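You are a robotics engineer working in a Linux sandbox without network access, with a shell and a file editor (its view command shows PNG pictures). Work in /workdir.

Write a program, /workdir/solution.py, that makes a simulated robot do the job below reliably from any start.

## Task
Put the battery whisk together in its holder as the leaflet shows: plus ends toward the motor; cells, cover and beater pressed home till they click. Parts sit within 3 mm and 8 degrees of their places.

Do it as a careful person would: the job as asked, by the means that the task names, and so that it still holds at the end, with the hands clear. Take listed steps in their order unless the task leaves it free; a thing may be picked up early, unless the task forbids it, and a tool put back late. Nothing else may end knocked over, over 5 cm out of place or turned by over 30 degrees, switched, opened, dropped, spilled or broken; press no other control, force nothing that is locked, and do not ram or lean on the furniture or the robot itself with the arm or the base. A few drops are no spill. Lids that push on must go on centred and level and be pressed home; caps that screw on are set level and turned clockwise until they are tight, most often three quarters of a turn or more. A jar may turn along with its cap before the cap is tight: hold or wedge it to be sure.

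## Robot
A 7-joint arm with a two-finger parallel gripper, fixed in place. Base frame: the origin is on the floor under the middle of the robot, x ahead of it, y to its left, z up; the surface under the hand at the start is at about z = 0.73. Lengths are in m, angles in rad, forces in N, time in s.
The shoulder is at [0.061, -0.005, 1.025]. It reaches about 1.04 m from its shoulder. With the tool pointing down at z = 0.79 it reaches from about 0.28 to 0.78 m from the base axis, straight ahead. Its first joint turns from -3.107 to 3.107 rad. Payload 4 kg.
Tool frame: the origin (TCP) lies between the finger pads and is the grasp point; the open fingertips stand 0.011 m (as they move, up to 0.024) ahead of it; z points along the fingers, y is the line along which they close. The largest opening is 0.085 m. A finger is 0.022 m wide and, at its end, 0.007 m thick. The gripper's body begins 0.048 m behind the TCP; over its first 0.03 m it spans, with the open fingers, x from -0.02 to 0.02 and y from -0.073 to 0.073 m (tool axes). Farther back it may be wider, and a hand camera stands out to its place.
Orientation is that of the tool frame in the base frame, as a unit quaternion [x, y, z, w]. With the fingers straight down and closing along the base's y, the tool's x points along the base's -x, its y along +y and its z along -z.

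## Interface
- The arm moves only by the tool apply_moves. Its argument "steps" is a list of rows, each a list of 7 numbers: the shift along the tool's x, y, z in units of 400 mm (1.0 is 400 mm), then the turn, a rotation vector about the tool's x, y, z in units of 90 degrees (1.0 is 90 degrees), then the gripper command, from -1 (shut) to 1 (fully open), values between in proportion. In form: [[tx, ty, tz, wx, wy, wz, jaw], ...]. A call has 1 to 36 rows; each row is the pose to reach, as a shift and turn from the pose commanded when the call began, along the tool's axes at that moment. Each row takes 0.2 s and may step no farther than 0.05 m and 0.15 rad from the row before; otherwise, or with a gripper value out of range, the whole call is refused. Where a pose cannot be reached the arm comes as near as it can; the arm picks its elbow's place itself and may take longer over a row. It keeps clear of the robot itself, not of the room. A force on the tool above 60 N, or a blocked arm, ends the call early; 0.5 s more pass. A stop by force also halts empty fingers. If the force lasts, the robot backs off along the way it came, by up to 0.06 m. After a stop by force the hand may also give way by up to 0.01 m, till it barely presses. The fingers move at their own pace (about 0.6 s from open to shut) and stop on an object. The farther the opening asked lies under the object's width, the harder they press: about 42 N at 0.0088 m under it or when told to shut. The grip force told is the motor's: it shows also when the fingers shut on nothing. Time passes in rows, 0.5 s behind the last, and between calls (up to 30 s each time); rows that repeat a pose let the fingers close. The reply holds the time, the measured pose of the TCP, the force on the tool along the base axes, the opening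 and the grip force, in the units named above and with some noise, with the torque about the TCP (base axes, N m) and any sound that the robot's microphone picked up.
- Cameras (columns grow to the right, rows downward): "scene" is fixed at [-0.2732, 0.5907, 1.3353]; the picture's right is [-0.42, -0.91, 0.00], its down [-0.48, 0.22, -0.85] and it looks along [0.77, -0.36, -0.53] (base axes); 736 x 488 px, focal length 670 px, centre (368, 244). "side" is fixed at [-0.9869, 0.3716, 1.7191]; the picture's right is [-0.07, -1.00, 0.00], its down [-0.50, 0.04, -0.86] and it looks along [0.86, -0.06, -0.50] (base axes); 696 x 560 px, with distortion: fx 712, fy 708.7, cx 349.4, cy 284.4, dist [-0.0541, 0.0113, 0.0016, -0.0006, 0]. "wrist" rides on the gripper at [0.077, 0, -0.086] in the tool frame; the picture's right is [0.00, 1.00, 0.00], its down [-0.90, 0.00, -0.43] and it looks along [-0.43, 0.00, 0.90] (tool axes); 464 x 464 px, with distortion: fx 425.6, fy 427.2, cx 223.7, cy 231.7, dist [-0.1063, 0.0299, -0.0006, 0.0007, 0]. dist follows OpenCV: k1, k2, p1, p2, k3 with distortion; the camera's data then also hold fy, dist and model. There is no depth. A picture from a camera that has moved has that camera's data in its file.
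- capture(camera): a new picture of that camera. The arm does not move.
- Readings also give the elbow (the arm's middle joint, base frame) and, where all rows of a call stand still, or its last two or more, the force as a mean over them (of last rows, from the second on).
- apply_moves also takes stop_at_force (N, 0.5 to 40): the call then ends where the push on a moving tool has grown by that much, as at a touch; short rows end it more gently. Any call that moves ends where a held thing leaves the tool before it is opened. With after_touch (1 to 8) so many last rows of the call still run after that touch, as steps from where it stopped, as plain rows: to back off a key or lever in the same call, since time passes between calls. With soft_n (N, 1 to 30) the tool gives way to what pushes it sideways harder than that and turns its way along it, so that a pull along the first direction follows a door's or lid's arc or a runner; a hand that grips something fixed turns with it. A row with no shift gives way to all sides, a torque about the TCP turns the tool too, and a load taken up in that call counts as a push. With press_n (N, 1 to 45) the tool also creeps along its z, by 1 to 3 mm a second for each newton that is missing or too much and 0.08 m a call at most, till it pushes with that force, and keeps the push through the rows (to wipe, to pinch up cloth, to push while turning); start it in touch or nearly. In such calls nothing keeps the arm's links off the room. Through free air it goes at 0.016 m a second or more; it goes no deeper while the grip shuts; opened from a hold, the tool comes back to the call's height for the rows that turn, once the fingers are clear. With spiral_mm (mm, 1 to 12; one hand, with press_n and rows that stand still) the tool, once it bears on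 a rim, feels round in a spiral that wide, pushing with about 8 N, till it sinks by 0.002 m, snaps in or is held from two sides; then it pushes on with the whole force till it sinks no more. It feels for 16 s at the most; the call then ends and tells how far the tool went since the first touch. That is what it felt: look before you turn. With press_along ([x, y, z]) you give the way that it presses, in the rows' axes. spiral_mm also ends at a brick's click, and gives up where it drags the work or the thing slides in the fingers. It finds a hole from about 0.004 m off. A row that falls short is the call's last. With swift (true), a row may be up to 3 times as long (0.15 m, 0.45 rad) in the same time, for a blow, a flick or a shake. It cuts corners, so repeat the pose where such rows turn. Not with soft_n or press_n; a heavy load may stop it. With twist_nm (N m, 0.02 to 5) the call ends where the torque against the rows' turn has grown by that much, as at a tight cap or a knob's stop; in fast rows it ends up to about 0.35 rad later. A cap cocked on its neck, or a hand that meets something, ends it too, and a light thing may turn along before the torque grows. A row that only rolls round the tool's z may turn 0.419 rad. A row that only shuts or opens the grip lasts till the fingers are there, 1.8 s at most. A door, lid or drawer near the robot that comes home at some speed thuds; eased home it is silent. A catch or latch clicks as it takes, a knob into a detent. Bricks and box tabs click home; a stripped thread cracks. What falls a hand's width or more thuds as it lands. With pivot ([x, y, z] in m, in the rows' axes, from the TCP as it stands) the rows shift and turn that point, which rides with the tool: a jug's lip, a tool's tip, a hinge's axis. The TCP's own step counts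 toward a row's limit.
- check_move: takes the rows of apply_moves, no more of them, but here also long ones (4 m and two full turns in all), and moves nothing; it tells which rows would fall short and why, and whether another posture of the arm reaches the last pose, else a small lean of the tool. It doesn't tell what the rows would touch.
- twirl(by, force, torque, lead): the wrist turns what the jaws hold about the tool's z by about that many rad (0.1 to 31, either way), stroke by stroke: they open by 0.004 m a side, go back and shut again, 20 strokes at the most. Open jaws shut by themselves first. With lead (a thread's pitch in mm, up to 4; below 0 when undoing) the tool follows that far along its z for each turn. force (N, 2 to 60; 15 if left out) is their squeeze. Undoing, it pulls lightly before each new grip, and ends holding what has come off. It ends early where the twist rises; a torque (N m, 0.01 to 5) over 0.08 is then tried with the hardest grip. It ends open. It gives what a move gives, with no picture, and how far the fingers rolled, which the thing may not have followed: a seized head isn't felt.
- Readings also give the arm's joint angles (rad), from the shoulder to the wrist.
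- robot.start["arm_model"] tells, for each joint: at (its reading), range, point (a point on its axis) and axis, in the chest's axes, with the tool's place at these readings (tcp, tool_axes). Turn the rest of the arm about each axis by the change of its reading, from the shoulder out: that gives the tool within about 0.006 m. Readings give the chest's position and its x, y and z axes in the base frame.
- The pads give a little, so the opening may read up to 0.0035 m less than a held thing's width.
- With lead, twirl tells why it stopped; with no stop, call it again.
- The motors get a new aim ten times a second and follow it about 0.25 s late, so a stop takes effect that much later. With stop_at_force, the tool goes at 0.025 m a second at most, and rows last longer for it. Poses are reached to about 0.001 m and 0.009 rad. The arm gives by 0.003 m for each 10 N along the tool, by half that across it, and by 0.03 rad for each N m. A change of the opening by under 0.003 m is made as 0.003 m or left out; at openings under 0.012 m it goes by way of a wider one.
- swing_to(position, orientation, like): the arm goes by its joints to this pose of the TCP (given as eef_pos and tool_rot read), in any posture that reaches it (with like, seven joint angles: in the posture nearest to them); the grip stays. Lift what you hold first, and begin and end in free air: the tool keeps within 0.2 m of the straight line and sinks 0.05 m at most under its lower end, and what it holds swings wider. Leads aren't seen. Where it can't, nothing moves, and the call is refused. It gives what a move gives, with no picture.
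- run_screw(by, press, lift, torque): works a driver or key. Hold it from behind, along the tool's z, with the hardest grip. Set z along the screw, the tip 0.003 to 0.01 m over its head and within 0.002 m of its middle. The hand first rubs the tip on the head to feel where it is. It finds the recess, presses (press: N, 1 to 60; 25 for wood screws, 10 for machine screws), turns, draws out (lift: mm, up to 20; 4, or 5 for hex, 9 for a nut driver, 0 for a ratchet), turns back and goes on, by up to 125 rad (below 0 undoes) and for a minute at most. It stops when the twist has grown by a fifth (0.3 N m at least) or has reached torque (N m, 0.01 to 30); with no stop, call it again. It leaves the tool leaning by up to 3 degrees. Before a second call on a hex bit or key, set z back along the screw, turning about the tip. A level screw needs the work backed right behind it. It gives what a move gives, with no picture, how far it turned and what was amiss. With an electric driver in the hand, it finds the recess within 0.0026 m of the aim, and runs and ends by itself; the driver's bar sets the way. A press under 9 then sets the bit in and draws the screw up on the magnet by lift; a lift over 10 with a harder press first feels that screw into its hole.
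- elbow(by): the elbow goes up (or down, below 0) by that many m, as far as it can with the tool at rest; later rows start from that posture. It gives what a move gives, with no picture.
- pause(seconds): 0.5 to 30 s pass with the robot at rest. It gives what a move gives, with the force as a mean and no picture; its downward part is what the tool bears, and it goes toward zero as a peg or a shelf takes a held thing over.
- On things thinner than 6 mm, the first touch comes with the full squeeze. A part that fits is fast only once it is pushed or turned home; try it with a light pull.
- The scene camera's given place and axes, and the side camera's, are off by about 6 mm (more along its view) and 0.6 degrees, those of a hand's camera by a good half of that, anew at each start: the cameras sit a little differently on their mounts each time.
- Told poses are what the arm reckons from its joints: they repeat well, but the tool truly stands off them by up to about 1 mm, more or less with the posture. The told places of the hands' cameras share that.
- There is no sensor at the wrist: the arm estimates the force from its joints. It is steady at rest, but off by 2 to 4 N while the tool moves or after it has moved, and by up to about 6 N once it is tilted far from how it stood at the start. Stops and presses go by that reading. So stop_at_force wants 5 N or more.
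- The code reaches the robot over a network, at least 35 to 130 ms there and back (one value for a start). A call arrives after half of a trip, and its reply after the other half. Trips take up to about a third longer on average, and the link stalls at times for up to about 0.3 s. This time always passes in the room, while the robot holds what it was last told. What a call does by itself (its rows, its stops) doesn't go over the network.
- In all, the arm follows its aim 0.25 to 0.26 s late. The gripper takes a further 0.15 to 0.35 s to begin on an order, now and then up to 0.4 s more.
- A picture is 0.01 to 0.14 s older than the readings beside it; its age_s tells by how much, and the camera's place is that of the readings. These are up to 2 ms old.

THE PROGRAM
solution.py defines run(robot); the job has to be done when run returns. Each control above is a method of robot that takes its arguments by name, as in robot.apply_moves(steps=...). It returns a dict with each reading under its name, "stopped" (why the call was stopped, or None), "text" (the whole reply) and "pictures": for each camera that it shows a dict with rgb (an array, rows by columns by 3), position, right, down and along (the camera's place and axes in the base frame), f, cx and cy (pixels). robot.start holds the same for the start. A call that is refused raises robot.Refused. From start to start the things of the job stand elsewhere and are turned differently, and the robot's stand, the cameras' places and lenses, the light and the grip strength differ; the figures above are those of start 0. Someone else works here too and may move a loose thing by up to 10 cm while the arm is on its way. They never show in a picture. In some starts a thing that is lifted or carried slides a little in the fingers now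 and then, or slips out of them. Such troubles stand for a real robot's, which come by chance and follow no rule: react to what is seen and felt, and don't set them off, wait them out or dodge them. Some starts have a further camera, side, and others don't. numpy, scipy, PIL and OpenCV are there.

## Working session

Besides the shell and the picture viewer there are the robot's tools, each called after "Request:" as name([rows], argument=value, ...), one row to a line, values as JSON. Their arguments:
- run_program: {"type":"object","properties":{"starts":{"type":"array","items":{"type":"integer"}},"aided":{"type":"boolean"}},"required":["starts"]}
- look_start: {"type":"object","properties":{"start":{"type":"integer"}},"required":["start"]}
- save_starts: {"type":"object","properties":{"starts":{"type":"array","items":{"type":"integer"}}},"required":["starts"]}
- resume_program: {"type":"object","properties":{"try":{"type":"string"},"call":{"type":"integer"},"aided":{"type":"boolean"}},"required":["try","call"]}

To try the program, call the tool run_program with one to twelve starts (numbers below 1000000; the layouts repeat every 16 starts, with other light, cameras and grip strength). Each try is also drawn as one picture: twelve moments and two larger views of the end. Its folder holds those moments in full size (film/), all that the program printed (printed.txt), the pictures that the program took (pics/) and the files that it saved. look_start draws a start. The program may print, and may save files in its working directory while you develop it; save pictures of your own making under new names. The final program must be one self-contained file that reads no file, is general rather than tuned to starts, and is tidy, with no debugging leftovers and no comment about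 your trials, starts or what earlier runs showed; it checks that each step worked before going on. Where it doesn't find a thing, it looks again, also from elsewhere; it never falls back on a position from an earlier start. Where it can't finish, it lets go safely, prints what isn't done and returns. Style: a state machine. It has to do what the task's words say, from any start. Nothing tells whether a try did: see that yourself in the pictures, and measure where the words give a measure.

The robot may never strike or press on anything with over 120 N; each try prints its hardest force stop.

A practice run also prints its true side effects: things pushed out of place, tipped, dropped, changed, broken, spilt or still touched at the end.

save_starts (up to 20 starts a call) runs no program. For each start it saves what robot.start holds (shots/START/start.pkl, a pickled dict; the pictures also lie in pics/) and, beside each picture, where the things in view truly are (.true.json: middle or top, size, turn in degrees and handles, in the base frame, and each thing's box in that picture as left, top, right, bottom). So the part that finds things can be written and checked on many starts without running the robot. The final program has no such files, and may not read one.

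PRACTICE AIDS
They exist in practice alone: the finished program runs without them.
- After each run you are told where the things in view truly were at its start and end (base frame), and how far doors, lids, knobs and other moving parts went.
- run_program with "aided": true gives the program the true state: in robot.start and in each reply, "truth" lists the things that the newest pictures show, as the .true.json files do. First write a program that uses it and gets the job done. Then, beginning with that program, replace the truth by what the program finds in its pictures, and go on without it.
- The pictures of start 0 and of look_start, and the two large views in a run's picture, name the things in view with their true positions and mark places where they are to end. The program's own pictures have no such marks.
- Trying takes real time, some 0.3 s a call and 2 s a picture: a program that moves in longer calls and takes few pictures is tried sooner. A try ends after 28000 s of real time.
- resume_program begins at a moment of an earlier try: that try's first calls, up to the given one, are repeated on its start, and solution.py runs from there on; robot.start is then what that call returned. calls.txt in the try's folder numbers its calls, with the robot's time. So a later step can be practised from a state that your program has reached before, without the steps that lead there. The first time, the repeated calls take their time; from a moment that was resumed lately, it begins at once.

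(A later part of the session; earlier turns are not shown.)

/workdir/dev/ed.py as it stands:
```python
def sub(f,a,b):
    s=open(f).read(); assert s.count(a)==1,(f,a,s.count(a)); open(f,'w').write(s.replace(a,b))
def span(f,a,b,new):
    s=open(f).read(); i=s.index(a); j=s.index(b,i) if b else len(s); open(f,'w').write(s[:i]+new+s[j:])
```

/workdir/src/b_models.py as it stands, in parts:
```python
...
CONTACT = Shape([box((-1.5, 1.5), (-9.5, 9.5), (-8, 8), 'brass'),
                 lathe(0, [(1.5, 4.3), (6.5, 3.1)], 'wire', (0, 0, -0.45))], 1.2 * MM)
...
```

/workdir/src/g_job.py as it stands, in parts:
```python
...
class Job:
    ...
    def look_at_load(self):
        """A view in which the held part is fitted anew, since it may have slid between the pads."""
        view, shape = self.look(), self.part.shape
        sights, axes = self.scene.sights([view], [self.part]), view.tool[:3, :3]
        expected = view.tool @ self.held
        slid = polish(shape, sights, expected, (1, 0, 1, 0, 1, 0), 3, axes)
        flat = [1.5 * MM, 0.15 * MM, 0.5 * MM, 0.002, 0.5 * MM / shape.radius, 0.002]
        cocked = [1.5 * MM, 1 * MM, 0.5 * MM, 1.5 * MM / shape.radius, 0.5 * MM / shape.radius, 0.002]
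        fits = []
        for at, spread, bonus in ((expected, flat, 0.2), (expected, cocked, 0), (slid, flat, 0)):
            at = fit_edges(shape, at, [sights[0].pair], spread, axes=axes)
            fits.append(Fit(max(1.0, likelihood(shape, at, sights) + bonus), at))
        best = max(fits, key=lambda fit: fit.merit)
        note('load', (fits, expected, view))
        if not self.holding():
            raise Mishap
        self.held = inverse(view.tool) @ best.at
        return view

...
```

```bash
cd /workdir && cat src/d_arm.py dev/hook.py && cat mk mkx
```

```text
# ------------------------------------------------------------------- the arm

class Mishap(Exception):
    """A move ended early where it should not have, or the held part left the fingers."""


class Arm:
    """Moves the tool by absolute poses and keeps the last readings."""

    def __init__(self, robot):
        self.robot = robot
        model = robot.start['arm_model']
        points = np.array(model['point'])
        self.shoulder = np.array(robot.start['chest position']) + points[1] @ np.array(robot.start['chest axes'])
        self.upper, self.fore, self.hand = (np.linalg.norm(a - b) for a, b in (
            (points[3], points[1]), (points[5], points[3]), (np.array(model['tcp']), points[5])))
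        self.reply = robot.start
        self.offset = np.zeros(3)
        self.aim = self.tool
        self.opening = FULL_GAP
        self.sounds = []

    @property
    def tool(self):
        return pose(self.reply['eef_pos'] + self.offset, Rotation.from_quat(self.reply['tool_rot']).as_matrix())

    @property
    def gap(self):
        return self.reply['finger_gap']

    @property
    def force(self):
        return np.array(self.reply['ft_force'])

    @property
    def lag(self):
        return apart(self.aim, self.tool)

    def look(self):
        """A picture from the wrist. Its camera's place also ties the readings to the pictures' frame."""
        reply = self.robot.capture(camera='wrist')
        self.sounds.append(reply.get('heard', ''))
        picture = reply['pictures']['wrist']
        change = (camera_pose(picture) @ inverse(CAMERA_MOUNT))[:3, 3] - self.tool[:3, 3]
        self.offset, self.aim = self.offset + change, shifted(self.aim, change)
        return picture

    def wrist(self, tool):
        return tool[:3, 3] - self.hand * tool[:3, 2] - self.shoulder

    def strain(self, tool):
        """Zero where the arm stands at ease, one at the end of its reach or of its wrist's bend."""
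        wrist = self.wrist(tool)
        far, longest = np.linalg.norm(wrist), self.upper + self.fore
        if not 0.24 < far < longest:
            return 9.0
        dip = math.acos((self.fore ** 2 + far ** 2 - self.upper ** 2) / (2 * self.fore * far))
        forearm = turn(np.cross(EZ, bearing(heading(wrist))) * dip) @ wrist / far
        bend = math.acos(forearm @ tool[:3, 2])
        return max(0.0, (far - longest + 0.06) / 0.05, (0.33 - math.hypot(*wrist[:2])) / 0.1, (bend - 1.6) / 0.3,
                   0.6 - bend * 2)

    def roll(self, tool):
        """The last joint's angle, roughly, with the elbow upright."""
        return wrap(yaw_and_lean(tool[:3, :3])[0] - heading(self.wrist(tool)))

    def roll_now(self):
        joints, roll = self.reply['joint angles'], self.roll(self.aim)
        rough = joints[6] + joints[4] * math.cos(joints[5])
        return rough + wrap(roll - rough)

    def route(self, start, goal, pace):
        """Poses on the straight way, turning the way round that the last joint allows."""
        (yaw0, lean0), (yaw1, lean1) = yaw_and_lean(start[:3, :3]), yaw_and_lean(goal[:3, :3])
        swing, now = wrap(yaw1 - yaw0), self.roll_now()
        sweep = wrap(heading(self.wrist(goal)) - heading(self.wrist(start)))
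        end = now + wrap(self.roll(start) - now) + swing - sweep
        if abs(end) > math.pi + (0.2 if abs(swing) < 0.3 else 0):
            swing -= math.copysign(2 * math.pi, end)
        shift = goal[:3, 3] - start[:3, 3]
        count = max(1, math.ceil(np.linalg.norm(shift) / pace),
                    math.ceil((abs(swing) + np.linalg.norm(lean1 - lean0)) / 0.14))
        return [pose(start[:3, 3] + shift * k, pointing_down(yaw0 + swing * k, lean0 + (lean1 - lean0) * k))
                for k in np.arange(1, count + 1) / count]

    def follow(self, poses, **options):
        """Runs through the poses; tells whether the last one was reached."""
        for first in range(0, len(poses), 36):
            part, back = poses[first:first + 36], inverse(self.aim)
            rows = [[*((back @ p)[:3, 3] / 0.4), *(turn_vector((back @ p)[:3, :3]) / (math.pi / 2)),
                     2 * self.opening / FULL_GAP - 1] for p in part]
            self.reply = self.robot.apply_moves(steps=np.round(rows, 7).tolist(), **options)
            self.sounds.append(self.reply.get('heard', ''))
            if self.reply['stopped'] or 'out of reach' in self.reply['text']:
                self.aim = self.tool
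                if 'left the tool' in self.reply['text']:
                    raise Mishap
                return False
            self.aim = part[-1]
        return True

    def go(self, goal, pace=45 * MM, **options):
        if np.abs(apart(goal, self.aim)).max() < 1e-4:
            return True
        return self.follow(self.route(self.aim, goal, pace), **options)

    def home_in(self, goal, way):
        """Comes to the goal in short strokes along the way, aiming off by the arm's lag, till it is dead on."""
        lag = self.lag
        for _ in range(5):
            if not self.follow(self.route(self.aim, nudged(shifted(goal, -4 * MM * way), lag), 8 * MM) + [nudged(goal, lag)]):
                raise Mishap
            miss = apart(goal, self.tool)
            if np.linalg.norm(np.cross(miss[:3], way)) < 0.25 * MM and np.linalg.norm(miss[3:]) < 0.3 * DEG:
                break
            lag += 0.8 * miss

    def advance(self, goal, lag, force):
        """Goes on gently toward the goal; tells the step by which the tool ends short of it."""
        self.go(nudged(goal, lag), pace=5 * MM, stop_at_force=force)
        return apart(goal, self.tool)

    def push(self, way, force, seconds, slide=np.zeros(3), **options):
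        """Bears along the way with the given force, and may slide sideways meanwhile."""
        poses = [shifted(self.aim, slide * k) for k in np.linspace(0, 1, round(seconds / 0.2))]
        self.follow(poses, press_n=force, press_along=(way @ self.aim[:3, :3]).tolist(), **options)
        self.aim = self.tool

    def rise(self, height):
        done = self.go(shifted(self.aim, height * EZ), pace=15 * MM)
        if np.linalg.norm(self.lag[:3]) > 2 * MM:
            self.aim = self.tool
        return done

    def set_gap(self, opening):
        opening = float(np.clip(opening, 0, FULL_GAP))
        if opening != self.opening:
            self.opening = opening
            self.follow([self.aim] * 3)

    def raise_elbow(self):
        """Brings the elbow back over the arm if it has swung out to the side."""
        aside = np.cross(EZ, bearing(heading(self.wrist(self.aim)))) @ (self.reply['elbow'] - self.shoulder)
        if abs(aside) > 0.15:
            self.reply = self.robot.elbow(by=0.3)
            self.aim = self.tool

    def straighten(self, height):
        """If the arm stands twisted, swings it into its plain posture, with the hand at the given height."""
        joints = self.reply['joint angles']
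        if joints[1] > 0 and abs(joints[2]) < 1.2:
            return
        self.rise(max(0.0, height - self.aim[2, 3]))
        out = heading(self.aim[:3, 3] - self.shoulder)
        roll = float(np.clip(self.roll(self.aim), -1.5, 1.5))
        place = self.shoulder * [1, 1, 0] + 0.48 * bearing(out) + EZ * height
        try:
            self.reply = self.robot.swing_to(position=place.tolist(), like=[out, 0.4, 0, 1.3, 0, 1.4, roll],
                                             orientation=Rotation.from_matrix(pointing_down(out + roll)).as_quat().tolist())
        except self.robot.Refused:
            self.reply = self.robot.elbow(by=0.3)
        self.aim = self.tool


# ---- development hooks
import pickle, time, traceback
np.set_printoptions(precision=2, suppress=True, linewidth=250)
LOG = open('log.txt', 'w'); SHOTS = []; CTX = {'state': '', 'calls': 0}
def log(*a): print(*a, file=LOG, flush=True)
def mm(e): return '[%s | %s]' % (' '.join('%.1f' % x for x in np.array(e[:3]) * 1000), ' '.join('%.1f' % x for x in np.array(e[3:]) / DEG))
def inshell(e):
    R = CTX['job'].scene.holder.at[:3, :3]; return mm(np.r_[e[:3] @ R, e[3:] @ R])
def note(k, v):
    J = CTX['job']
    if k == 'fits':
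        v = sorted(v, key=lambda f: -f.merit); a = v[0].at; H = inverse(J.scene.holder.at) @ a
        r = [f.merit for f in v if np.linalg.norm(apart(J.part.nearest_twin(f.at, a[:3, :3]), a)[3:]) > 0.4] + [0]
        log('   fit %.2f rival %.2f at' % (v[0].merit, r[0]), (H[:3, 3] * 1000).round(1), 'up', a[2, :3], 'yaw %.0f' % (heading(H[:3, 0]) / DEG)); SHOTS[-1].setdefault('fit', a)
    elif k == 'load':
        fits, e, view = v; R = view.tool[:3, :3]; SHOTS[-1]['fit'] = max(fits, key=lambda f: f.merit).at
        log('   load', *['%.2f %s' % (f.merit, mm(np.kron(np.eye(2), R).T @ apart(f.at, e))) for f in fits], 'gap', J.arm.gap)
    elif k in ('site', 'best'): pass
    elif k == 'shell': log('   shell', inshell(apart(v, J.scene.holder.at)))
    elif k in ('offset', 'hover', 'parked'): log('  ', k, mm(v))
    elif k == 'plan': log('   plan', v and ('cost %.2f width %.0f open %.0f lean %.0f' % (v.cost, v.pinch.width * 1000, v.opening * 1000, lean_of(v.tool) / DEG), (v.held[:3, 3] * 1000).round(1).tolist(), None if v.up is None else v.up.round(2).tolist(), 'graze' * v.grazes, 'bite %.2f' % v.pinch.bite(inverse(v.held))))
    elif k == 'arrived': log('   arrived', v[0], mm(v[1]))
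    elif k in ('sink', 'slide'): log('  ', k, '%.4g' % v[0], v[1], inshell(v[2]), v[3] @ J.scene.holder.at[:3, :3])
    elif k == 'spiral': log('   spiral', inshell(v[1]), [l for l in v[0].split('\n') if not l.startswith(('t:', 'eef', 'tool_', 'ft_', 'mom', 'finger', 'joint', 'elbow', 'chest'))])
    else: log('  ', k, v)
class Spy:
    Refused = None
    def __init__(self, robot): self.r = robot; self.start = robot.start; self.Refused = robot.Refused
    def __getattr__(self, name):
        def call(**k):
            o = getattr(self.r, name)(**k); CTX['calls'] += 1; J = CTX['job']
            if name == 'capture':
                SHOTS.append(dict(tag=CTX['state'], part=J.part and J.part.name, pic=o['pictures'][k['camera']], truth=o.get('truth', []), gap=J.arm.gap, call=CTX['calls'],
                                  things={t.name: t.at for t in [J.scene.holder] + J.scene.props + J.scene.parts}, mount=J.mount, held=J.held, table=J.scene.table,
                                  seated=[p.name for p in J.scene.parts if p.seated], outline=J.scene.outline))
            else:
                CTX['t'] = o.get('t'); CTX['peak'] = max(CTX.get('peak', 0), np.linalg.norm(o['ft_force']))
                if o['stopped'] or 'reach' in o['text'] or 'heard' in o or name != 'apply_moves':
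                    log('   #%d' % CTX['calls'], name, o['stopped'], o.get('heard'), 'REACH' if 'reach' in o['text'] else '', o.get('eef_pos'), o.get('ft_force'), o.get('joint angles'))
            return o
        return call
def wrap_state(name):
    f = getattr(Job, name, None)
    if f is None: return
    def g(self):
        CTX['state'] = name; log('#%d s%d %s %s' % (CTX['calls'], len(SHOTS), name.upper(), self.part and self.part.name))
        try: return f(self)
        except Mishap: log('   MISHAP', [l.split(' in ')[-1] for l in traceback.format_exc().splitlines() if 'File' in l][1:]); raise
    setattr(Job, name, g)
def run(robot):
    for s in State: wrap_state(s.name.lower())
    J = CTX['job'] = Job(Spy(robot))
    try: J.run()
    except Exception: log(traceback.format_exc()); print(traceback.format_exc()[-600:])
    pickle.dump(dict(shots=SHOTS, start=dict(robot.start), things={t.name: t.at for t in [J.scene.holder] + J.scene.props + J.scene.parts}, mount=J.mount, table=J.scene.table), open('data.pkl', 'wb'))
    print('calls', CTX['calls'], 't', CTX.get('t'), 'shots', len(SHOTS), 'cpu %.0f' % time.process_time(), 'tries', [p.tries for p in J.scene.parts], 'mishaps', J.mishaps)
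#!/bin/bash
cat src/*.py dev/hook.py "$@" > solution.py && python3 -m py_compile solution.py
#!/bin/sh
cd /workdir; cat src/*.py dev/hook.py dev/resume.py $1 > solution.py
```

```bash
cd /workdir && cat > /tmp/e.py <<'E'
from ed import *
sub('src/g_job.py', """        for at, spread, bonus in ((expected, flat, 0.2), (expected, cocked, 0), (slid, flat, 0)):
""", """        for at, spread, bonus in [(expected, flat, 0.2), (slid, flat, 0)] + [(expected, cocked, 0)] * (shape is CONTACT):
""")
E
./py /tmp/e.py && ./mk && echo ok
```

```text
ok
```

Request:
run_program(starts=[82,92,86,89,90,84], aided=true)

```text
start 82: the program ran to its end; ended at 459 s after 304 calls; force stops 0; side effects: none; picture: runs/022_start82/film.png
truly, at the start (base frame, m): spring contact middle [0.181, 0.391, 0.738], turned 140.0 degrees; switch block middle [0.465, 0.15, 0.742], turned 172.0 degrees; motor middle [0.585, 0.129, 0.738], turned 129.0 degrees; cell middle [0.502, 0.439, 0.737], turned -165.0 degrees; cell middle [0.561, 0.234, 0.737], turned -128.0 degrees; whisk cover middle [0.343, 0.546, 0.738], turned -166.0 degrees; beater middle [0.616, 0.304, 0.752], turned -146.0 degrees; lolly stick middle [0.021, 0.587, 0.789], turned -45.0 degrees; lolly stick middle [0.064, 0.629, 0.789], turned -45.0 degrees; lolly stick middle [0.106, 0.672, 0.789], turned -45.0 degrees; slotted block middle [0.032, 0.661, 0.759], turned -45.0 degrees; lolly stick middle [-0.042, 0.651, 0.789], turned -45.0 degrees; lolly stick middle [0.0, 0.693, 0.789], turned -45.0 degrees; lolly stick middle [0.042, 0.735, 0.789], turned -45.0 degrees; cell board middle [0.361, 0.29, 0.737], turned -45.0 degrees; whisk shell middle [0.439, 0.374, 0.759], turned -45.0 degrees
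truly, at the end (base frame, m): spring contact middle [0.388, 0.426, 0.764], turned -45.0 degrees; switch block middle [0.47, 0.343, 0.768], turned -45.0 degrees; motor middle [0.492, 0.322, 0.764], turned 135.0 degrees; cell middle [0.446, 0.368, 0.763], turned -45.0 degrees; cell middle [0.41, 0.404, 0.763], turned -45.0 degrees; whisk cover middle [0.439, 0.374, 0.767], turned -45.0 degrees; beater middle [0.537, 0.276, 0.76], turned 170.0 degrees; notched rest middle [0.602, 0.318, 0.741], turned -43.0 degrees; whisk shell middle [0.439, 0.374, 0.759], turned -45.0 degrees; cell board middle [0.361, 0.29, 0.737], turned -45.0 degrees; leaflet middle [0.66, 0.527, 0.863], turned -43.0 degrees; mill hopper middle [0.799, 0.078, 0.751], turned 135.0 degrees; hopper cover middle [0.707, -0.014, 0.741], turned 135.0 degrees
The whisk is put together.
calls 304 t 459.2 shots 56 cpu 61 tries [1, 1, 1, 1, 1, 1, 1] mishaps 0

start 92: the program ran to its end; ended at 421 s after 310 calls; force stops 0; side effects: none; picture: runs/022_start92/film.png
truly, at the start (base frame, m): spring contact middle [0.512, 0.185, 0.738], turned 35.0 degrees; switch block middle [0.518, 0.358, 0.742], turned -111.0 degrees; motor middle [0.572, 0.234, 0.738], turned 152.0 degrees; cell middle [0.365, 0.29, 0.737], turned -38.0 degrees; cell middle [0.308, 0.51, 0.737], turned -105.0 degrees; whisk cover middle [0.419, 0.576, 0.738], turned 21.0 degrees; beater middle [0.703, 0.278, 0.752], turned -171.0 degrees; cell board middle [0.426, 0.367, 0.737], turned -45.0 degrees; whisk shell middle [0.545, 0.409, 0.759], turned -45.0 degrees; notched rest middle [0.696, 0.296, 0.741], turned -68.0 degrees
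truly, at the end (base frame, m): spring contact middle [0.493, 0.461, 0.764], turned -45.0 degrees; switch block middle [0.576, 0.379, 0.768], turned -46.0 degrees; motor middle [0.598, 0.357, 0.764], turned 135.0 degrees; cell middle [0.551, 0.403, 0.763], turned -45.0 degrees; cell middle [0.515, 0.439, 0.763], turned -45.0 degrees; whisk cover middle [0.545, 0.409, 0.767], turned -45.0 degrees; beater middle [0.643, 0.312, 0.761], turned 178.0 degrees; notched rest middle [0.695, 0.296, 0.741], turned -68.0 degrees; whisk shell middle [0.545, 0.409, 0.759], turned -45.0 degrees; leaflet middle [0.748, 0.546, 0.863], turned -46.0 degrees; cell board middle [0.426, 0.367, 0.737], turned -45.0 degrees; mill hopper middle [0.905, 0.113, 0.751], turned 135.0 degrees; hopper cover middle [0.813, 0.021, 0.741], turned 135.0 degrees
The whisk is put together.
calls 310 t 421.0 shots 56 cpu 59 tries [1, 1, 1, 1, 1, 1, 1] mishaps 0

start 86: the program ran to its end; ended at 468 s after 307 calls; force stops 0; side effects: none; picture: runs/022_start86/film.png
truly, at the start (base frame, m): spring contact middle [0.719, 0.155, 0.738], turned 140.0 degrees; switch block middle [0.685, 0.285, 0.742], turned -87.0 degrees; motor middle [0.632, 0.212, 0.738], turned 120.0 degrees; cell middle [0.302, 0.428, 0.737], turned 74.0 degrees; cell middle [0.563, 0.245, 0.737], turned -37.0 degrees; whisk cover middle [0.494, 0.59, 0.738], turned 51.0 degrees; beater middle [0.667, 0.389, 0.752], turned -155.0 degrees; cell board middle [0.403, 0.391, 0.737], turned -65.0 degrees; whisk shell middle [0.545, 0.409, 0.759], turned -45.0 degrees; notched rest middle [0.655, 0.404, 0.741], turned -52.0 degrees
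truly, at the end (base frame, m): spring contact middle [0.494, 0.461, 0.764], turned -45.0 degrees; switch block middle [0.575, 0.378, 0.768], turned 135.0 degrees; motor middle [0.598, 0.357, 0.764], turned 135.0 degrees; cell middle [0.516, 0.439, 0.763], turned -45.0 degrees; cell middle [0.552, 0.403, 0.763], turned -45.0 degrees; whisk cover middle [0.545, 0.409, 0.767], turned -45.0 degrees; beater middle [0.643, 0.312, 0.76], turned -155.0 degrees; notched rest middle [0.655, 0.404, 0.741], turned -52.0 degrees; whisk shell middle [0.545, 0.409, 0.759], turned -45.0 degrees; leaflet middle [0.811, 0.449, 0.863], turned -47.0 degrees; cell board middle [0.403, 0.391, 0.737], turned -65.0 degrees; mill hopper middle [0.905, 0.113, 0.751], turned 135.0 degrees; hopper cover middle [0.813, 0.021, 0.741], turned 135.0 degrees
The whisk is put together.
calls 307 t 468.1 shots 59 cpu 68 tries [2, 1, 1, 1, 1, 1, 1] mishaps 1

start 89: the program ran to its end; ended at 470 s after 325 calls; force stops 0; side effects: none; picture: runs/022_start89/film.png
truly, at the start (base frame, m): spring contact middle [0.411, 0.311, 0.738], turned 0.0 degrees; switch block middle [0.48, 0.413, 0.742], turned -9.0 degrees; motor middle [0.513, 0.141, 0.738], turned 128.0 degrees; cell middle [0.203, 0.444, 0.737], turned -168.0 degrees; cell middle [0.284, 0.512, 0.737], turned 168.0 degrees; whisk cover middle [0.418, 0.536, 0.738], turned 111.0 degrees; beater middle [0.547, 0.431, 0.752], turned -144.0 degrees; cell board middle [0.361, 0.29, 0.737], turned -45.0 degrees; whisk shell middle [0.439, 0.374, 0.759], turned -45.0 degrees; notched rest middle [0.533, 0.444, 0.741], turned -41.0 degrees; leaflet middle [0.66, 0.522, 0.863], turned -44.0 degrees
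truly, at the end (base frame, m): spring contact middle [0.387, 0.426, 0.764], turned -45.0 degrees; switch block middle [0.47, 0.343, 0.768], turned 135.0 degrees; motor middle [0.493, 0.322, 0.764], turned 136.0 degrees; cell middle [0.41, 0.404, 0.763], turned -45.0 degrees; cell middle [0.446, 0.368, 0.763], turned -45.0 degrees; whisk cover middle [0.439, 0.374, 0.767], turned -45.0 degrees; beater middle [0.538, 0.278, 0.76], turned 155.0 degrees; whisk shell middle [0.439, 0.374, 0.759], turned -45.0 degrees; notched rest middle [0.533, 0.444, 0.741], turned -41.0 degrees; cell board middle [0.361, 0.29, 0.737], turned -45.0 degrees; leaflet middle [0.66, 0.522, 0.863], turned -44.0 degrees; mill hopper middle [0.799, 0.078, 0.751], turned 135.0 degrees; hopper cover middle [0.707, -0.014, 0.741], turned 135.0 degrees
The whisk is put together.
calls 325 t 469.7 shots 61 cpu 60 tries [1, 1, 1, 1, 1, 1, 2] mishaps 0

start 90: the program ran to its end; ended at 535 s after 375 calls; force stops 0; side effects: none; picture: runs/022_start90/film.png
truly, at the start (base frame, m): spring contact middle [0.631, 0.314, 0.735], turned 117.0 degrees; switch block middle [0.336, 0.413, 0.75], turned -5.0 degrees; motor middle [0.707, 0.218, 0.738], turned 155.0 degrees; cell middle [0.374, 0.306, 0.737], turned 157.0 degrees; cell middle [0.479, 0.4, 0.737], turned -174.0 degrees; whisk cover middle [0.456, 0.599, 0.738], turned 74.0 degrees; beater middle [0.699, 0.33, 0.752], turned -154.0 degrees; cell board middle [0.452, 0.35, 0.737], turned -40.0 degrees; whisk shell middle [0.545, 0.409, 0.759], turned -45.0 degrees
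truly, at the end (base frame, m): spring contact middle [0.493, 0.461, 0.764], turned -45.0 degrees; switch block middle [0.576, 0.378, 0.768], turned -45.0 degrees; motor middle [0.598, 0.356, 0.764], turned 135.0 degrees; cell middle [0.515, 0.439, 0.763], turned -45.0 degrees; cell middle [0.551, 0.403, 0.763], turned -45.0 degrees; whisk cover middle [0.545, 0.409, 0.767], turned -45.0 degrees; beater middle [0.642, 0.311, 0.76], turned -151.0 degrees; notched rest middle [0.687, 0.345, 0.741], turned -51.0 degrees; whisk shell middle [0.545, 0.409, 0.759], turned -45.0 degrees; leaflet middle [0.828, 0.45, 0.863], turned -51.0 degrees; cell board middle [0.452, 0.35, 0.737], turned -40.0 degrees; mill hopper middle [0.905, 0.113, 0.751], turned 135.0 degrees; hopper cover middle [0.813, 0.021, 0.741], turned 135.0 degrees
The whisk is put together.
calls 375 t 535.0 shots 67 cpu 65 tries [4, 1, 1, 1, 1, 1, 1] mishaps 1

start 84: the program ran to its end; ended at 477 s after 336 calls; force stops 0; side effects: none; picture: runs/022_start84/film.png
truly, at the start (base frame, m): spring contact middle [0.045, 0.714, 0.738], turned 115.0 degrees; switch block middle [-0.048, 0.575, 0.742], turned 39.0 degrees; motor middle [0.285, 0.518, 0.738], turned -131.0 degrees; cell middle [0.235, 0.573, 0.737], turned 94.0 degrees; cell middle [0.047, 0.464, 0.743], turned -97.0 degrees; whisk cover middle [0.053, 0.651, 0.738], turned 160.0 degrees; beater middle [0.269, 0.673, 0.752], turned -113.0 degrees; whisk shell middle [0.096, 0.575, 0.759], turned 0.0 degrees; cell board middle [0.028, 0.428, 0.737], turned -5.0 degrees; notched rest middle [0.25, 0.676, 0.741], turned -10.0 degrees
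truly, at the end (base frame, m): spring contact middle [0.023, 0.575, 0.764], turned 0.0 degrees; switch block middle [0.14, 0.575, 0.768], turned 0.0 degrees; motor middle [0.172, 0.575, 0.764], turned -179.0 degrees; cell middle [0.106, 0.575, 0.763], turned 0.0 degrees; cell middle [0.055, 0.575, 0.763], turned 0.0 degrees; whisk cover middle [0.097, 0.575, 0.767], turned 0.0 degrees; beater middle [0.236, 0.575, 0.759], turned -127.0 degrees; notched rest middle [0.25, 0.676, 0.741], turned -10.0 degrees; whisk shell middle [0.097, 0.575, 0.759], turned 0.0 degrees; leaflet middle [0.14, 0.839, 0.863], turned 0.0 degrees; cell board middle [0.028, 0.428, 0.737], turned -5.0 degrees; mill hopper middle [0.56, 0.62, 0.751], turned 180.0 degrees; hopper cover middle [0.56, 0.49, 0.741], turned 180.0 degrees
The whisk is put together.
calls 336 t 477.0 shots 60 cpu 60 tries [1, 1, 1, 1, 1, 1, 1] mishaps 0
```

```bash
cd /workdir && for s in 82 90; do echo == $s; cut -c1-220 runs/022_start$s/log.txt | grep -v "^   each\|^   ends" ; done | head -330
```

```text
== 82
#0 s0 FIND_HOLDER None
#4 s2 SURVEY None
#28 s10 TAKE_STOCK None
#28 s10 CALIBRATE None
#41 s14 TAKE_STOCK None
#41 s14 CHOOSE None
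#41 s14 LOCATE spring contact
   fit 2.16 rival 1.98 at [-193.6 -169.3  -18. ] up [ 0. -0.  1.] yaw -175
   offset [-118.2 -169.3 -26.0 | 0.0 -0.0 -175.3]
#48 s16 GRIP spring contact
   plan ('cost 0.97 width 3 open 19 lean 15', [-0.1, 0.0, 28.7], None, '', 'bite 1.00')
   hover [-0.4 0.1 -0.0 | 0.0 0.0 0.1]
   arrived True [0.5 -0.6 -0.5 | 0.0 0.4 -0.2]
   gap (0.0032, 30.7, array([-1.1, -1. ,  0.7]))
#56 s17 SEAT spring contact
   load 1.90 [-0.3 -0.1 -0.1 | 0.0 0.1 -0.0] 1.60 [-1.0 -0.1 1.1 | 0.0 0.1 -0.0] 1.97 [-0.3 -0.2 -0.1 | 0.4 0.1 -0.0] gap 0.0032
   shell [-0.0 0.1 -0.0 | 0.0 0.0 0.0]
   sink 0.009 True [0.3 -0.5 1.0 | 0.1 0.1 -0.1] [ 0.07 -0.21 -0.4 ]
   sink 0.0035 True [0.2 -0.3 -1.0 | -0.0 0.1 0.3] [ 0.57  0.28 -0.1 ]
   sink 0 True [0.0 0.2 -0.0 | -0.0 0.1 0.3] [0.64 0.21 1.4 ]
#70 s18 CHECK spring contact
   #78 elbow None None REACH [0.3826, 0.4488, 0.8369] [-0.2, -1.2, 0.0] [1.107, 0.784, 0.29, 1.408, -0.244, 0.986, -1.932]
   fit 1.76 rival 1.53 at [-75.4   0.5   8. ] up [-0. -0.  1.] yaw 0
   offset [-0.0 0.5 -0.0 | -0.0 -0.0 0.1]
#79 s20 CHOOSE spring contact
#79 s20 LOCATE switch block
   fit 2.38 rival 0.60 at [ 176.4 -140.6  -18. ] up [ 0. -0.  1.] yaw -143
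   offset [132.7 -140.6 -25.0 | 0.1 0.1 36.8]
#85 s22 GRIP switch block
   plan ('cost 0.03 width 20 open 36 lean 0', [0.0, 0.0, 24.3], None, '', 'bite 1.00')
   hover [-0.1 -0.0 0.0 | 0.0 0.0 -0.1]
   arrived True [0.2 0.8 -0.0 | 0.1 0.3 -0.2]
   gap (0.02, 32.6, array([ 0.1, -0.8,  1. ]))
#93 s23 SEAT switch block
   load 2.32 [-0.3 -0.0 0.1 | -0.0 -1.4 0.0] 1.64 [-3.5 -0.0 5.3 | -0.0 0.9 0.0] gap 0.02
   shell [0.0 -0.0 -0.0 | 0.0 0.0 -0.0]
   sink 0.009 True [0.2 -0.1 -0.4 | 0.0 -0.1 0.2] [ 0.28 -0.99 -0.6 ]
   sink 0.0035 True [0.3 0.2 -0.1 | 0.2 -0.0 0.1] [ 0.85 -0.57 -1.2 ]
   sink 0 True [0.4 0.3 0.9 | 0.1 -0.2 0.1] [ 0.77 -0.92  0.2 ]
#103 s24 CHECK switch block
   fit 2.21 rival 1.55 at [43.8  0.5  8.3] up [ 0. -0.  1.] yaw 0
   offset [0.1 0.5 1.3 | -0.2 -0.1 0.1]
#111 s26 CHOOSE switch block
#111 s26 LOCATE motor
   fit 1.96 rival 1.56 at [266.7 -68.7 -18.5] up [-0.    0.07 -1.  ] yaw -16
   offset [201.5 -68.7 -26.0 | -4.2 0.8 -16.2]
#117 s28 GRIP motor
   plan ('cost 0.02 width 20 open 36 lean 4', [0.0, 0.0, 20.9], None, '', 'bite 1.00')
   hover [0.5 -0.3 0.0 | 0.0 0.0 0.1]
   arrived True [-0.5 0.5 -1.0 | -0.2 -0.3 0.3]
   gap (0.0203, 32.3, array([ 1.7, -0.9,  0.3]))
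#125 s29 SEAT motor
   load 2.05 [-0.1 -0.1 -0.1 | -0.0 1.6 0.0] 1.44 [-5.9 0.0 7.3 | -0.0 -1.6 -0.0] gap 0.02
   shell [0.2 -0.2 0.0 | -0.0 -0.0 -0.0]
   sink 0.009 True [0.1 0.4 0.6 | 0.1 0.1 0.0] [-0.28  0.28 -0.  ]
   sink 0.0035 True [-0.2 0.1 0.2 | -0.2 -0.3 0.0] [ 0.92  0.63 -0.6 ]
#138 s30 CHECK motor
   fit 2.08 rival 1.60 at [64.5  0.6  7.5] up [-0.  0.  1.] yaw 0
   offset [-0.7 0.6 -0.0 | -0.0 -0.0 0.1]
#146 s32 CHOOSE motor
#146 s32 LOCATE front cell
   fit 2.04 rival 1.33 at [ -1.3  89.6 -19.1] up [ 0.   -0.78 -0.63] yaw -120
   offset [-10.1 89.6 -26.2 | 0.0 -0.0 -119.8]
#152 s34 GRIP front cell
   plan ('cost 0.00 width 14 open 30 lean 1', [0.0, 0.0, 21.1], None, '', 'bite 1.00')
   hover [-0.2 -0.1 -0.0 | 0.0 -0.0 0.1]
   arrived True [-0.4 0.3 -0.5 | 0.2 -0.1 0.0]
   gap (0.014, 30.6, array([-0.1, -1.5,  0. ]))
#160 s35 SEAT front cell
   load 1.64 [0.2 -0.1 -0.3 | 0.0 0.4 0.0] 1.37 [-7.3 -0.2 8.4 | 0.0 -0.1 -0.0] gap 0.014
   shell [0.0 0.3 0.0 | -0.0 -0.0 -0.1]
   sink 0.009 True [0.1 -0.2 -0.7 | 0.0 0.3 0.4] [-0.35  0.07 -0.5 ]
   sink 0.0035 True [0.3 -0.1 0.7 | -0.2 -0.2 -0.2] [-0.21 -0.07 -0.6 ]
#173 s36 PRESS front cell
   press (20, array([-0.2, -0.5,  7.2]), np.float64(-0.0013533744781240031), [])
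   #178 apply_moves None snap  [0.4461, 0.3702, 0.7932] [-2.9, -3.4, 19.7] [0.419, 0.908, -0.62, 1.501, 0.613, 0.927, 1.129]
   press (30, array([-2.9, -3.4, 19.7]), np.float64(-0.0014533744781239921), ['snap'])
   press ('end', array([-2.9, -3.4, 19.7]), np.float64(-0.0014533744781239921), [])
#179 s36 CHECK front cell
   fit 2.04 rival 1.27 at [ 9.8 -0.2  7. ] up [-0.   -0.02  1.  ] yaw 0
   offset [1.0 -0.2 -0.1 | -0.0 -0.0 0.2]
#187 s38 CHOOSE front cell
#187 s38 LOCATE rear cell
   fit 2.31 rival 1.39 at [184.9 -14.1 -19. ] up [ 0.    0.07 -1.  ] yaw -83
   offset [227.4 -14.1 -26.1 | -0.0 -0.0 -82.8]
   fit 2.20 rival 1.34 at [130.2  74.5  -4.2] up [-0.    0.72 -0.69] yaw 2
#193 s40 GRIP rear cell
   plan ('cost 0.01 width 14 open 30 lean 4', [0.0, 0.0, 21.1], None, '', 'bite 1.00')
   hover [0.0 -0.3 -0.0 | 0.0 -0.0 0.2]
   arrived True [0.5 -0.0 0.0 | -0.3 0.3 -0.1]
   gap (0.014, 33.2, array([ 0.3, -0.9, -0.7]))
#201 s41 SEAT rear cell
   load 1.49 [0.5 -0.1 -0.2 | 0.0 0.2 0.0] 1.10 [-8.2 -0.1 10.2 | 0.0 -3.9 -0.0] gap 0.0137
   shell [-0.3 -0.2 -0.0 | 0.0 0.0 -0.0]
   sink 0.009 True [0.2 -0.1 -0.2 | -0.0 0.2 0.2] [ 0.57  0.14 -1.1 ]
   sink 0.0035 True [-0.3 0.7 0.1 | 0.3 -0.5 -0.3] [ 0.14 -0.   -0.1 ]
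#211 s42 PRESS rear cell
   press (20, array([-0.1, -1.7,  6.6]), np.float64(-0.0014119370792753383), [])
   #217 apply_moves None snap  [0.4101, 0.4056, 0.793] [-1.8, -4.4, 20.0] [0.511, 0.908, -0.623, 1.501, 0.618, 0.925, 1.037]
   press (30, array([-1.8, -4.4, 20. ]), np.float64(-0.0016119370792753163), ['snap'])
   press ('end', array([-1.8, -4.4, 20. ]), np.float64(-0.0016119370792753163), [])
#218 s42 CHECK rear cell
   fit 1.95 rival 1.33 at [-41.1  -0.1   7. ] up [0. 0. 1.] yaw 0
   offset [1.4 -0.1 -0.1 | -0.0 -0.0 0.4]
#226 s44 CHOOSE rear cell
#226 s44 LOCATE cover
   fit 2.41 rival 2.19 at [-189.7   54.4  -18.1] up [-0. -0.  1.] yaw -121
   offset [-189.7 54.4 -28.6 | 0.0 -0.0 -120.5]
#232 s46 GRIP cover
   plan ('cost 0.00 width 28 open 44 lean 0', [0.0, 0.0, 19.0], None, '', 'bite 1.00')
   hover [-0.3 -0.5 -0.0 | 0.0 -0.0 -0.0]
   arrived True [-1.0 0.1 0.4 | 0.2 0.3 0.3]
   gap (0.0281, 33.1, array([ 0.4, -0.8,  0.3]))
#240 s47 SEAT cover
   load 2.01 [-0.0 -0.1 -0.1 | -0.0 0.2 -0.1] 1.27 [-1.2 -0.1 0.2 | -0.0 1.6 -0.0] gap 0.0281
   shell [-0.1 0.4 0.0 | -0.0 0.0 -0.0]
   sink 0.017 True [-0.1 0.1 -0.1 | 0.0 0.1 0.1] [ 0.21 -0.78 -0.8 ]
   sink 0.0115 True [-0.1 0.1 0.2 | 0.0 0.1 -0.2] [-0.08 -1.34 -0.7 ]
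   sink 0.0085 True [-0.1 0.1 0.1 | -0.1 0.1 -0.2] [ 0.42 -0.71 -0.3 ]
   sink 0.0055 True [-0.2 0.3 -0.3 | -0.1 0.1 -0.2] [ 0.42 -0.71 -0.2 ]
   sink 0.0025 True [0.2 0.1 -0.2 | 0.0 0.1 -0.2] [ 0.49 -0.5  -0.3 ]
#253 s48 PRESS cover
   press (20, array([-0.4, -1.8,  7.1]), np.float64(0.0012820628089167396), [])
   #258 apply_moves None snap  [0.439, 0.3748, 0.7986] [-4.2, -5.9, 20.5] [0.447, 0.89, -0.599, 1.497, 0.581, 0.934, 1.141]
   press (30, array([-4.2, -5.9, 20.5]), np.float64(-0.00021793719108331722), ['snap'])
   press ('end', array([-4.2, -5.9, 20.5]), np.float64(-0.00021793719108331722), [])
#259 s48 CHECK cover
   fit 2.16 rival 1.88 at [-0.4  0.5  9.7] up [ 0. -0.  1.] yaw -0
   offset [-0.4 0.5 -0.8 | -0.0 -0.0 -0.0]
#267 s50 CHOOSE cover
#267 s50 LOCATE beater
   fit 2.34 rival 0.89 at [130.6  74.1  -4.2] up [ 0.   -0.72  0.69] yaw 2
   offset [36.7 73.3 -11.7 | -0.0 -0.0 2.0]
#273 s52 GRIP beater
   plan ('cost 0.22 width 12 open 28 lean 4', [9.0, 0.0, 20.6], None, '', 'bite 1.00')
   hover [0.3 0.1 0.0 | 0.0 0.0 0.2]
   arrived True [-0.6 0.5 -1.3 | -0.0 -0.2 -0.1]
   gap (0.0121, 35.1, array([-0.5, -0.5,  0.5]))
#281 s53 PUSH_ON beater
   load 2.29 [-0.2 -0.0 -0.2 | -0.0 -0.2 0.1] 1.69 [-5.4 -0.0 11.1 | -0.0 -19.8 0.0] gap 0.0121
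   shell [0.3 -0.1 -0.0 | 0.0 0.0 -0.0]
   slide 0.01 True [0.7 -0.0 -0.1 | -0.1 -0.2 -0.0] [ 3.18  0.48 -0.2 ]
   slide 0.003 True [2.2 0.2 -0.2 | 0.2 0.0 -0.2] [5.73 0.18 0.  ]
   #293 apply_moves None snap  [0.5126, 0.3019, 0.7849] [7.2, -7.9, 0.5] [0.297, 0.911, -0.529, 1.466, 0.536, 0.906, 1.368]
   press (12, array([ 7.2, -7.9,  0.5]), np.float64(-0.0007504734615684863), ['snap'])
#296 s54 CHECK beater
   fit 2.07 rival 1.02 at [94.1  0.   6.2] up [-0.   -0.01  1.  ] yaw 0
   offset [0.1 -0.7 -1.3 | -0.0 -0.0 0.2]
#303 s56 CHOOSE beater
#303 s56 LEAVE None
== 90
#0 s0 FIND_HOLDER None
#4 s2 SURVEY None
#28 s10 TAKE_STOCK None
#28 s10 CALIBRATE None
#42 s14 TAKE_STOCK None
#42 s14 CHOOSE None
#42 s14 LOCATE spring contact
   fit 2.24 rival 2.14 at [129.9  -7.8 -19.7] up [-0.73 -0.   -0.68] yaw 162
   offset [205.3 -7.8 -27.7 | 21.2 131.7 -9.7]
#50 s16 GRIP spring contact
   plan ('cost 17.56 width 19 open 35 lean 51', [-1.3, 0.0, 24.1], [-0.66, 0.0, 0.75], 'graze', 'bite 0.43')
   hover [0.1 -0.6 -0.0 | -0.0 -0.0 0.1]
   arrived True [-0.7 0.2 0.1 | 0.0 0.1 0.1]
   #57 apply_moves stopped in row 3: the held thing left the tool; the commanded pose is now the measured one None  [0.6413, 0.2956, 0.7546] [-0.6, -0.9, 4.4] [-0.091, 1.538, -0.949, 0.623, 0.127, 1.4, 1.843]
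   MISHAP ['grip', 'set_gap', 'follow']
#57 s17 RECOVER spring contact
#58 s17 CHOOSE spring contact
#58 s17 LOCATE spring contact
   fit 2.26 rival 2.15 at [129.   -2.7 -19.7] up [-0.73 -0.   -0.68] yaw 179
   offset [204.4 -2.7 -27.7 | 1.1 133.2 -1.0]
#66 s19 GRIP spring contact
   plan ('cost 18.28 width 19 open 35 lean 13', [2.5, 0.0, 22.8], [-1.0, 0.0, 0.0], '', 'bite 1.00')
   hover [0.1 -0.1 0.0 | -0.0 -0.0 0.4]
   arrived True [-0.4 -0.4 -0.7 | -0.1 0.0 0.1]
   gap (0.0189, 25.4, array([-0.4,  0.1,  1.1]))
#75 s20 PARK spring contact
   load 2.33 [-0.9 0.0 -0.1 | 0.0 -0.9 -0.0] 2.05 [-6.8 -0.0 9.2 | 0.0 -5.9 -0.0] 2.13 [-0.9 0.2 -0.1 | 0.2 -0.9 -0.0] gap 0.0189
   parked [0.1 -0.6 -1.0 | 0.0 0.1 -0.3]
#88 s21 CHOOSE spring contact
#88 s21 LOCATE spring contact
   fit 2.41 rival 2.26 at [141.1 -56.5 -19.5] up [-1. -0. -0.] yaw -112
   offset [216.5 -56.5 -27.5 | 11.5 89.5 -12.1]
#96 s23 GRIP spring contact
   plan ('cost 12.26 width 19 open 35 lean 45', [-1.2, 0.0, 23.6], [0.0, 0.0, 1.0], 'graze', 'bite 1.00')
   hover [-0.0 -0.4 -0.0 | 0.0 -0.0 0.5]
   arrived True [-0.5 0.4 0.1 | -0.3 0.2 0.0]
   gap (0.0192, 31.5, array([-1.7, -0.9,  5.4]))
#104 s24 PARK spring contact
   load 1.92 [0.4 0.0 0.1 | -0.0 1.0 0.0] 1.58 [-4.1 -0.0 8.0 | -0.0 19.0 0.0] 1.83 [0.3 0.0 0.2 | -2.0 0.4 -0.0] gap 0.0192
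   parked [-0.0 -0.0 -0.6 | 0.0 0.2 -0.4]
#115 s25 CHOOSE spring contact
#115 s25 LOCATE spring contact
   fit 2.19 rival 1.90 at [142.7 -55.7 -18. ] up [ 0. -0.  1.] yaw 43
   offset [218.1 -55.7 -26.0 | -0.3 0.3 43.5]
#123 s27 GRIP spring contact
   plan ('cost 0.48 width 3 open 19 lean 15', [0.1, 0.0, 28.7], None, '', 'bite 1.00')
   hover [-0.1 -0.2 0.0 | 0.0 -0.0 -0.2]
   arrived True [0.6 -0.4 -0.1 | -0.3 0.1 -0.0]
   gap (0.0032, 27.6, array([0.9, 0.2, 0.9]))
#131 s28 SEAT spring contact
   load 1.01 [-0.1 0.0 0.0 | -0.0 0.6 0.0] 1.00 [-4.2 -0.0 1.5 | -0.0 -17.4 0.0] 1.00 [-0.1 0.1 0.0 | -1.6 0.5 -0.0] gap 0.0032
   shell [-0.3 -0.3 0.0 | 0.0 0.0 0.0]
   sink 0.009 True [-0.0 -0.2 0.2 | 0.3 -0.2 0.4] [ 0.21 -0.78  0.2 ]
   sink 0.0035 True [0.2 0.0 0.4 | -0.4 0.0 -0.1] [0.92 0.22 1.9 ]
   sink 0 True [0.0 0.3 0.4 | -0.4 0.0 -0.1] [0.36 0.93 2.49]
#145 s29 CHECK spring contact
   fit 1.71 rival 1.45 at [-75.1   0.4   8. ] up [ 0. -0.  1.] yaw 0
   offset [0.3 0.4 0.0 | -0.4 0.1 0.2]
#152 s31 CHOOSE spring contact
#152 s31 LOCATE switch block
   fit 2.04 rival 1.65 at [-150.6 -145.8   -8.8] up [-0.01 -0.    1.  ] yaw 40
   offset [-194.3 -145.8 -15.8 | -0.5 0.6 39.8]
#158 s33 GRIP switch block
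   plan ('cost 0.03 width 20 open 36 lean 0', [0.0, 0.0, 24.3], None, '', 'bite 1.00')
   hover [-0.1 -0.2 -0.0 | 0.0 -0.0 0.2]
   arrived True [0.0 0.1 -0.7 | 0.0 0.0 -0.3]
   gap (0.02, 29.7, array([-0.1,  0.4,  0.7]))
#166 s34 SEAT switch block
   load 2.09 [-0.3 -0.0 0.2 | -0.0 -1.7 0.0] 1.30 [-6.7 -0.0 11.0 | -0.0 2.9 0.0] gap 0.02
   shell [0.5 -0.2 -0.0 | 0.0 0.0 -0.0]
   sink 0.009 True [-0.1 -0.1 0.1 | -0.0 -0.3 0.2] [0.   0.01 1.3 ]
   sink 0.0035 True [0.4 0.0 -0.6 | 0.1 0.3 -0.3] [-0.14 -0.14  0.7 ]
   sink 0 True [-0.3 0.0 1.0 | 0.2 0.3 -0.3] [ 0.29 -0.55  3.3 ]
#180 s35 CHECK switch block
   fit 1.76 rival 1.28 at [43.4  0.8  8.8] up [0.   0.03 1.  ] yaw 1
   offset [-0.3 0.8 1.8 | 1.4 -0.1 0.6]
#188 s37 CHOOSE switch block
#188 s37 LOCATE motor
   fit 1.81 rival 1.46 at [240.2 -21.9 -19. ] up [-0.  0. -1.] yaw 9
   offset [175.0 -21.9 -26.5 | -0.3 0.2 8.7]
   fit 1.58 rival 0.00 at [121.2  58.8  -7.8] up [ 0.05 -0.57  0.82] yaw -7
#194 s39 GRIP motor
   plan ('cost 0.00 width 20 open 36 lean 0', [0.0, 0.0, 20.9], None, '', 'bite 1.00')
   hover [-0.2 -0.3 -0.0 | -0.0 0.0 0.1]
   arrived True [0.8 0.5 0.3 | -0.2 0.1 0.1]
   gap (0.0203, 28.1, array([-0.6,  1.5,  1.8]))
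#202 s40 SEAT motor
   load 1.66 [-0.4 0.0 0.0 | 0.0 1.8 0.0] 1.20 [-3.0 0.1 3.6 | -0.0 -1.3 0.0] gap 0.0203
   shell [0.3 -0.1 -0.0 | 0.0 0.0 -0.0]
   sink 0.009 True [-0.1 0.0 -0.2 | -0.1 -0.2 -0.1] [-0.42 -0.42  1.3 ]
   sink 0.0035 True [-0.2 -0.3 0.1 | -0.0 -0.0 -0.1] [ 0.21 -0.07  0.8 ]
#211 s41 CHECK motor
   fit 1.97 rival 1.57 at [65.7  0.8  7.5] up [ 0. -0.  1.] yaw -1
   offset [0.5 0.8 0.0 | -0.4 0.1 -1.2]
#219 s43 CHOOSE motor
#219 s43 LOCATE front cell
   fit 2.16 rival 1.50 at [-41.1 -54.6 -18.6] up [-0.    0.78  0.62] yaw -129
   offset [-49.9 -54.6 -25.7 | -0.0 -1.1 -129.2]
#225 s45 GRIP front cell
   plan ('cost 0.67 width 14 open 23 lean 9', [0.0, 0.0, 21.1], None, '', 'bite 1.00')
   hover [0.2 -0.1 -0.0 | -0.0 -0.0 0.3]
   arrived True [-0.3 -0.2 0.1 | 0.0 -0.4 -0.3]
   gap (0.0141, 27.0, array([-0.3, -0.8,  0.4]))
#233 s46 SEAT front cell
   load 1.63 [-0.6 -0.0 -0.3 | 0.0 1.2 0.0] 1.00 [-8.9 -0.0 7.5 | 0.0 -3.8 -0.0] gap 0.0141
   shell [0.2 -0.2 -0.0 | 0.0 -0.0 -0.0]
   sink 0.009 True [0.1 0.8 0.6 | -0.1 -0.3 0.1] [-0.14 -0.41  1.8 ]
   sink 0.0035 True [-0.6 -0.9 -0.1 | -0.1 0.4 -0.4] [ 0.43 -0.7   1.8 ]
#246 s47 PRESS front cell
   press (20, array([-0.7, -0.4,  7.1]), np.float64(-0.0012360024389478363), [])
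   #251 apply_moves None snap  [0.5527, 0.4049, 0.7939] [-3.6, -3.8, 19.9] [0.609, 1.026, -0.185, 1.026, 0.178, 1.098, 1.573]
   press (30, array([-3.6, -3.8, 19.9]), np.float64(-0.0015360024389478033), ['snap'])
   press ('end', array([-3.6, -3.8, 19.9]), np.float64(-0.0015360024389478033), [])
#252 s47 CHECK front cell
   fit 2.02 rival 1.24 at [ 9.6 -0.4  7. ] up [0.   0.01 1.  ] yaw -0
   offset [0.8 -0.4 -0.1 | -0.0 0.1 -0.0]
#259 s49 CHOOSE front cell
#259 s49 LOCATE rear cell
   fit 2.14 rival 1.53 at [ -48.8 -193.9  -17.7] up [ 0.  -0.1  1. ] yaw -158
   offset [-6.3 -193.9 -24.8 | -0.0 -2.0 -157.9]
#265 s51 GRIP rear cell
   plan ('cost 0.02 width 14 open 30 lean 4', [0.0, 0.0, 21.1], None, '', 'bite 1.00')
   hover [-0.2 -0.0 -0.0 | -0.0 -0.0 0.1]
   arrived True [0.2 -0.2 -1.1 | 0.2 0.3 0.0]
   gap (0.0136, 29.5, array([0.9, 0.2, 0.7]))
#273 s52 SEAT rear cell
   load 1.58 [0.2 -0.0 -0.2 | 0.0 0.9 0.0] 1.19 [-6.5 -0.0 7.7 | -0.0 0.4 0.0] gap 0.0136
   shell [-0.0 -0.6 -0.0 | 0.0 0.0 0.0]
   sink 0.009 True [0.4 -0.5 -0.1 | 0.2 -0.2 0.1] [1.98 0.29 0.89]
   sink 0.0035 True [0.3 -0.2 -0.1 | -0.2 0.4 0.1] [ 0.   -0.27  1.6 ]
#286 s53 PRESS rear cell
   press (20, array([-0.5, -2. ,  8.2]), np.float64(-0.0009602231169387743), [])
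   #291 apply_moves None snap  [0.5164, 0.4403, 0.7938] [-3.2, -5.2, 20.0] [0.658, 1.025, -0.253, 1.045, 0.243, 1.094, 1.454]
   press (30, array([-3.2, -5.2, 20. ]), np.float64(-0.0012602231169388523), ['snap'])
   press ('end', array([-3.2, -5.2, 20. ]), np.float64(-0.0012602231169388523), [])
#292 s53 CHECK rear cell
   fit 1.71 rival 1.09 at [-41.   -0.2   7. ] up [-0.  0.  1.] yaw 0
   offset [1.5 -0.2 -0.1 | 0.0 0.1 0.1]
#300 s55 CHOOSE rear cell
#300 s55 LOCATE cover
   fit 2.07 rival 1.92 at [-198.    71.6  -18. ] up [0. 0. 1.] yaw 119
   offset [-198.0 71.6 -28.5 | -0.1 0.5 118.6]
#306 s57 GRIP cover
   plan ('cost 0.12 width 28 open 44 lean 8', [0.0, 0.0, 19.0], None, '', 'bite 1.00')
   hover [-0.2 -0.5 -0.0 | 0.0 -0.0 0.1]
   arrived True [-0.6 -0.3 -0.6 | 0.0 -0.0 -0.2]
   gap (0.028, 29.9, array([0.4, 0. , 1.3]))
#314 s58 SEAT cover
   load 2.30 [-0.3 -0.0 -0.3 | 0.0 0.2 -0.1] 1.14 [0.3 -0.1 2.4 | -0.0 5.1 0.0] gap 0.028
   shell [0.1 -0.0 -0.0 | 0.0 -0.0 0.0]
   sink 0.017 True [0.2 0.1 0.3 | 0.2 -0.2 -0.0] [-0.42  0.44  2.2 ]
   sink 0.0115 True [-0.0 -0.3 0.3 | -0.1 0.2 0.1] [-0.07 -0.2   1.8 ]
   sink 0.0085 True [0.4 0.0 -0.5 | 0.0 0.2 -0.0] [-0.42 -0.13  2.4 ]
   sink 0.0055 True [-0.7 -0.2 0.2 | 0.0 0.2 -0.0] [-0.35  1.35  0.79]
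   sink 0.0025 True [-0.7 -0.3 -0.3 | 0.0 0.2 -0.0] [0.   0.01 1.4 ]
#327 s59 PRESS cover
   press (20, array([-0.8, -1.3,  7.1]), np.float64(0.0015237116454042132), [])
   press (30, array([-3.3, -3.8, 19.7]), np.float64(0.0010237116454041573), [])
   #333 apply_moves None snap  [0.5465, 0.41, 0.7994] [-7.3, -6.5, 30.1] [0.887, 1.028, 0.449, 1.047, -0.422, 1.143, -1.248]
   press (42, array([-7.3, -6.5, 30.1]), np.float64(-0.0001762883545958216), ['snap'])
   press ('end', array([-7.3, -6.5, 30.1]), np.float64(-0.0001762883545958216), [])
#334 s59 CHECK cover
   fit 2.10 rival 1.85 at [ 0.4 -0.  10.6] up [-0.    0.01  1.  ] yaw -0
   offset [0.4 -0.0 0.1 | 0.1 0.3 -0.0]
#341 s61 CHOOSE cover
#341 s61 LOCATE beater
   fit 2.32 rival 0.63 at [121.3  57.8  -5. ] up [0.   0.01 1.  ] yaw -6
   offset [25.0 58.2 -12.5 | -0.0 0.1 -5.3]
#347 s63 GRIP beater
   plan ('cost 0.30 width 12 open 28 lean 10', [9.0, 0.0, 20.6], None, '', 'bite 1.00')
   hover [-0.3 -0.5 -0.0 | -0.0 -0.0 0.2]
   arrived True [0.5 0.5 -0.4 | -0.3 -0.4 -0.0]
   gap (0.012, 31.6, array([0.3, 0.1, 2.8]))
#355 s64 PUSH_ON beater
   load 2.30 [-0.6 0.1 0.1 | 0.0 0.0 -0.1] 1.95 [-3.7 0.1 6.4 | 0.0 -1.5 -0.0] gap 0.012
   shell [0.8 -0.2 -0.0 | -0.0 0.0 -0.0]
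   slide 0.01 True [0.5 -0.2 0.2 | -0.0 0.3 -0.0] [0.92 0.79 2.09]
   slide 0.003 True [2.1 -0.1 0.3 | -0.1 0.1 -0.1] [2.48 0.22 0.89]
```

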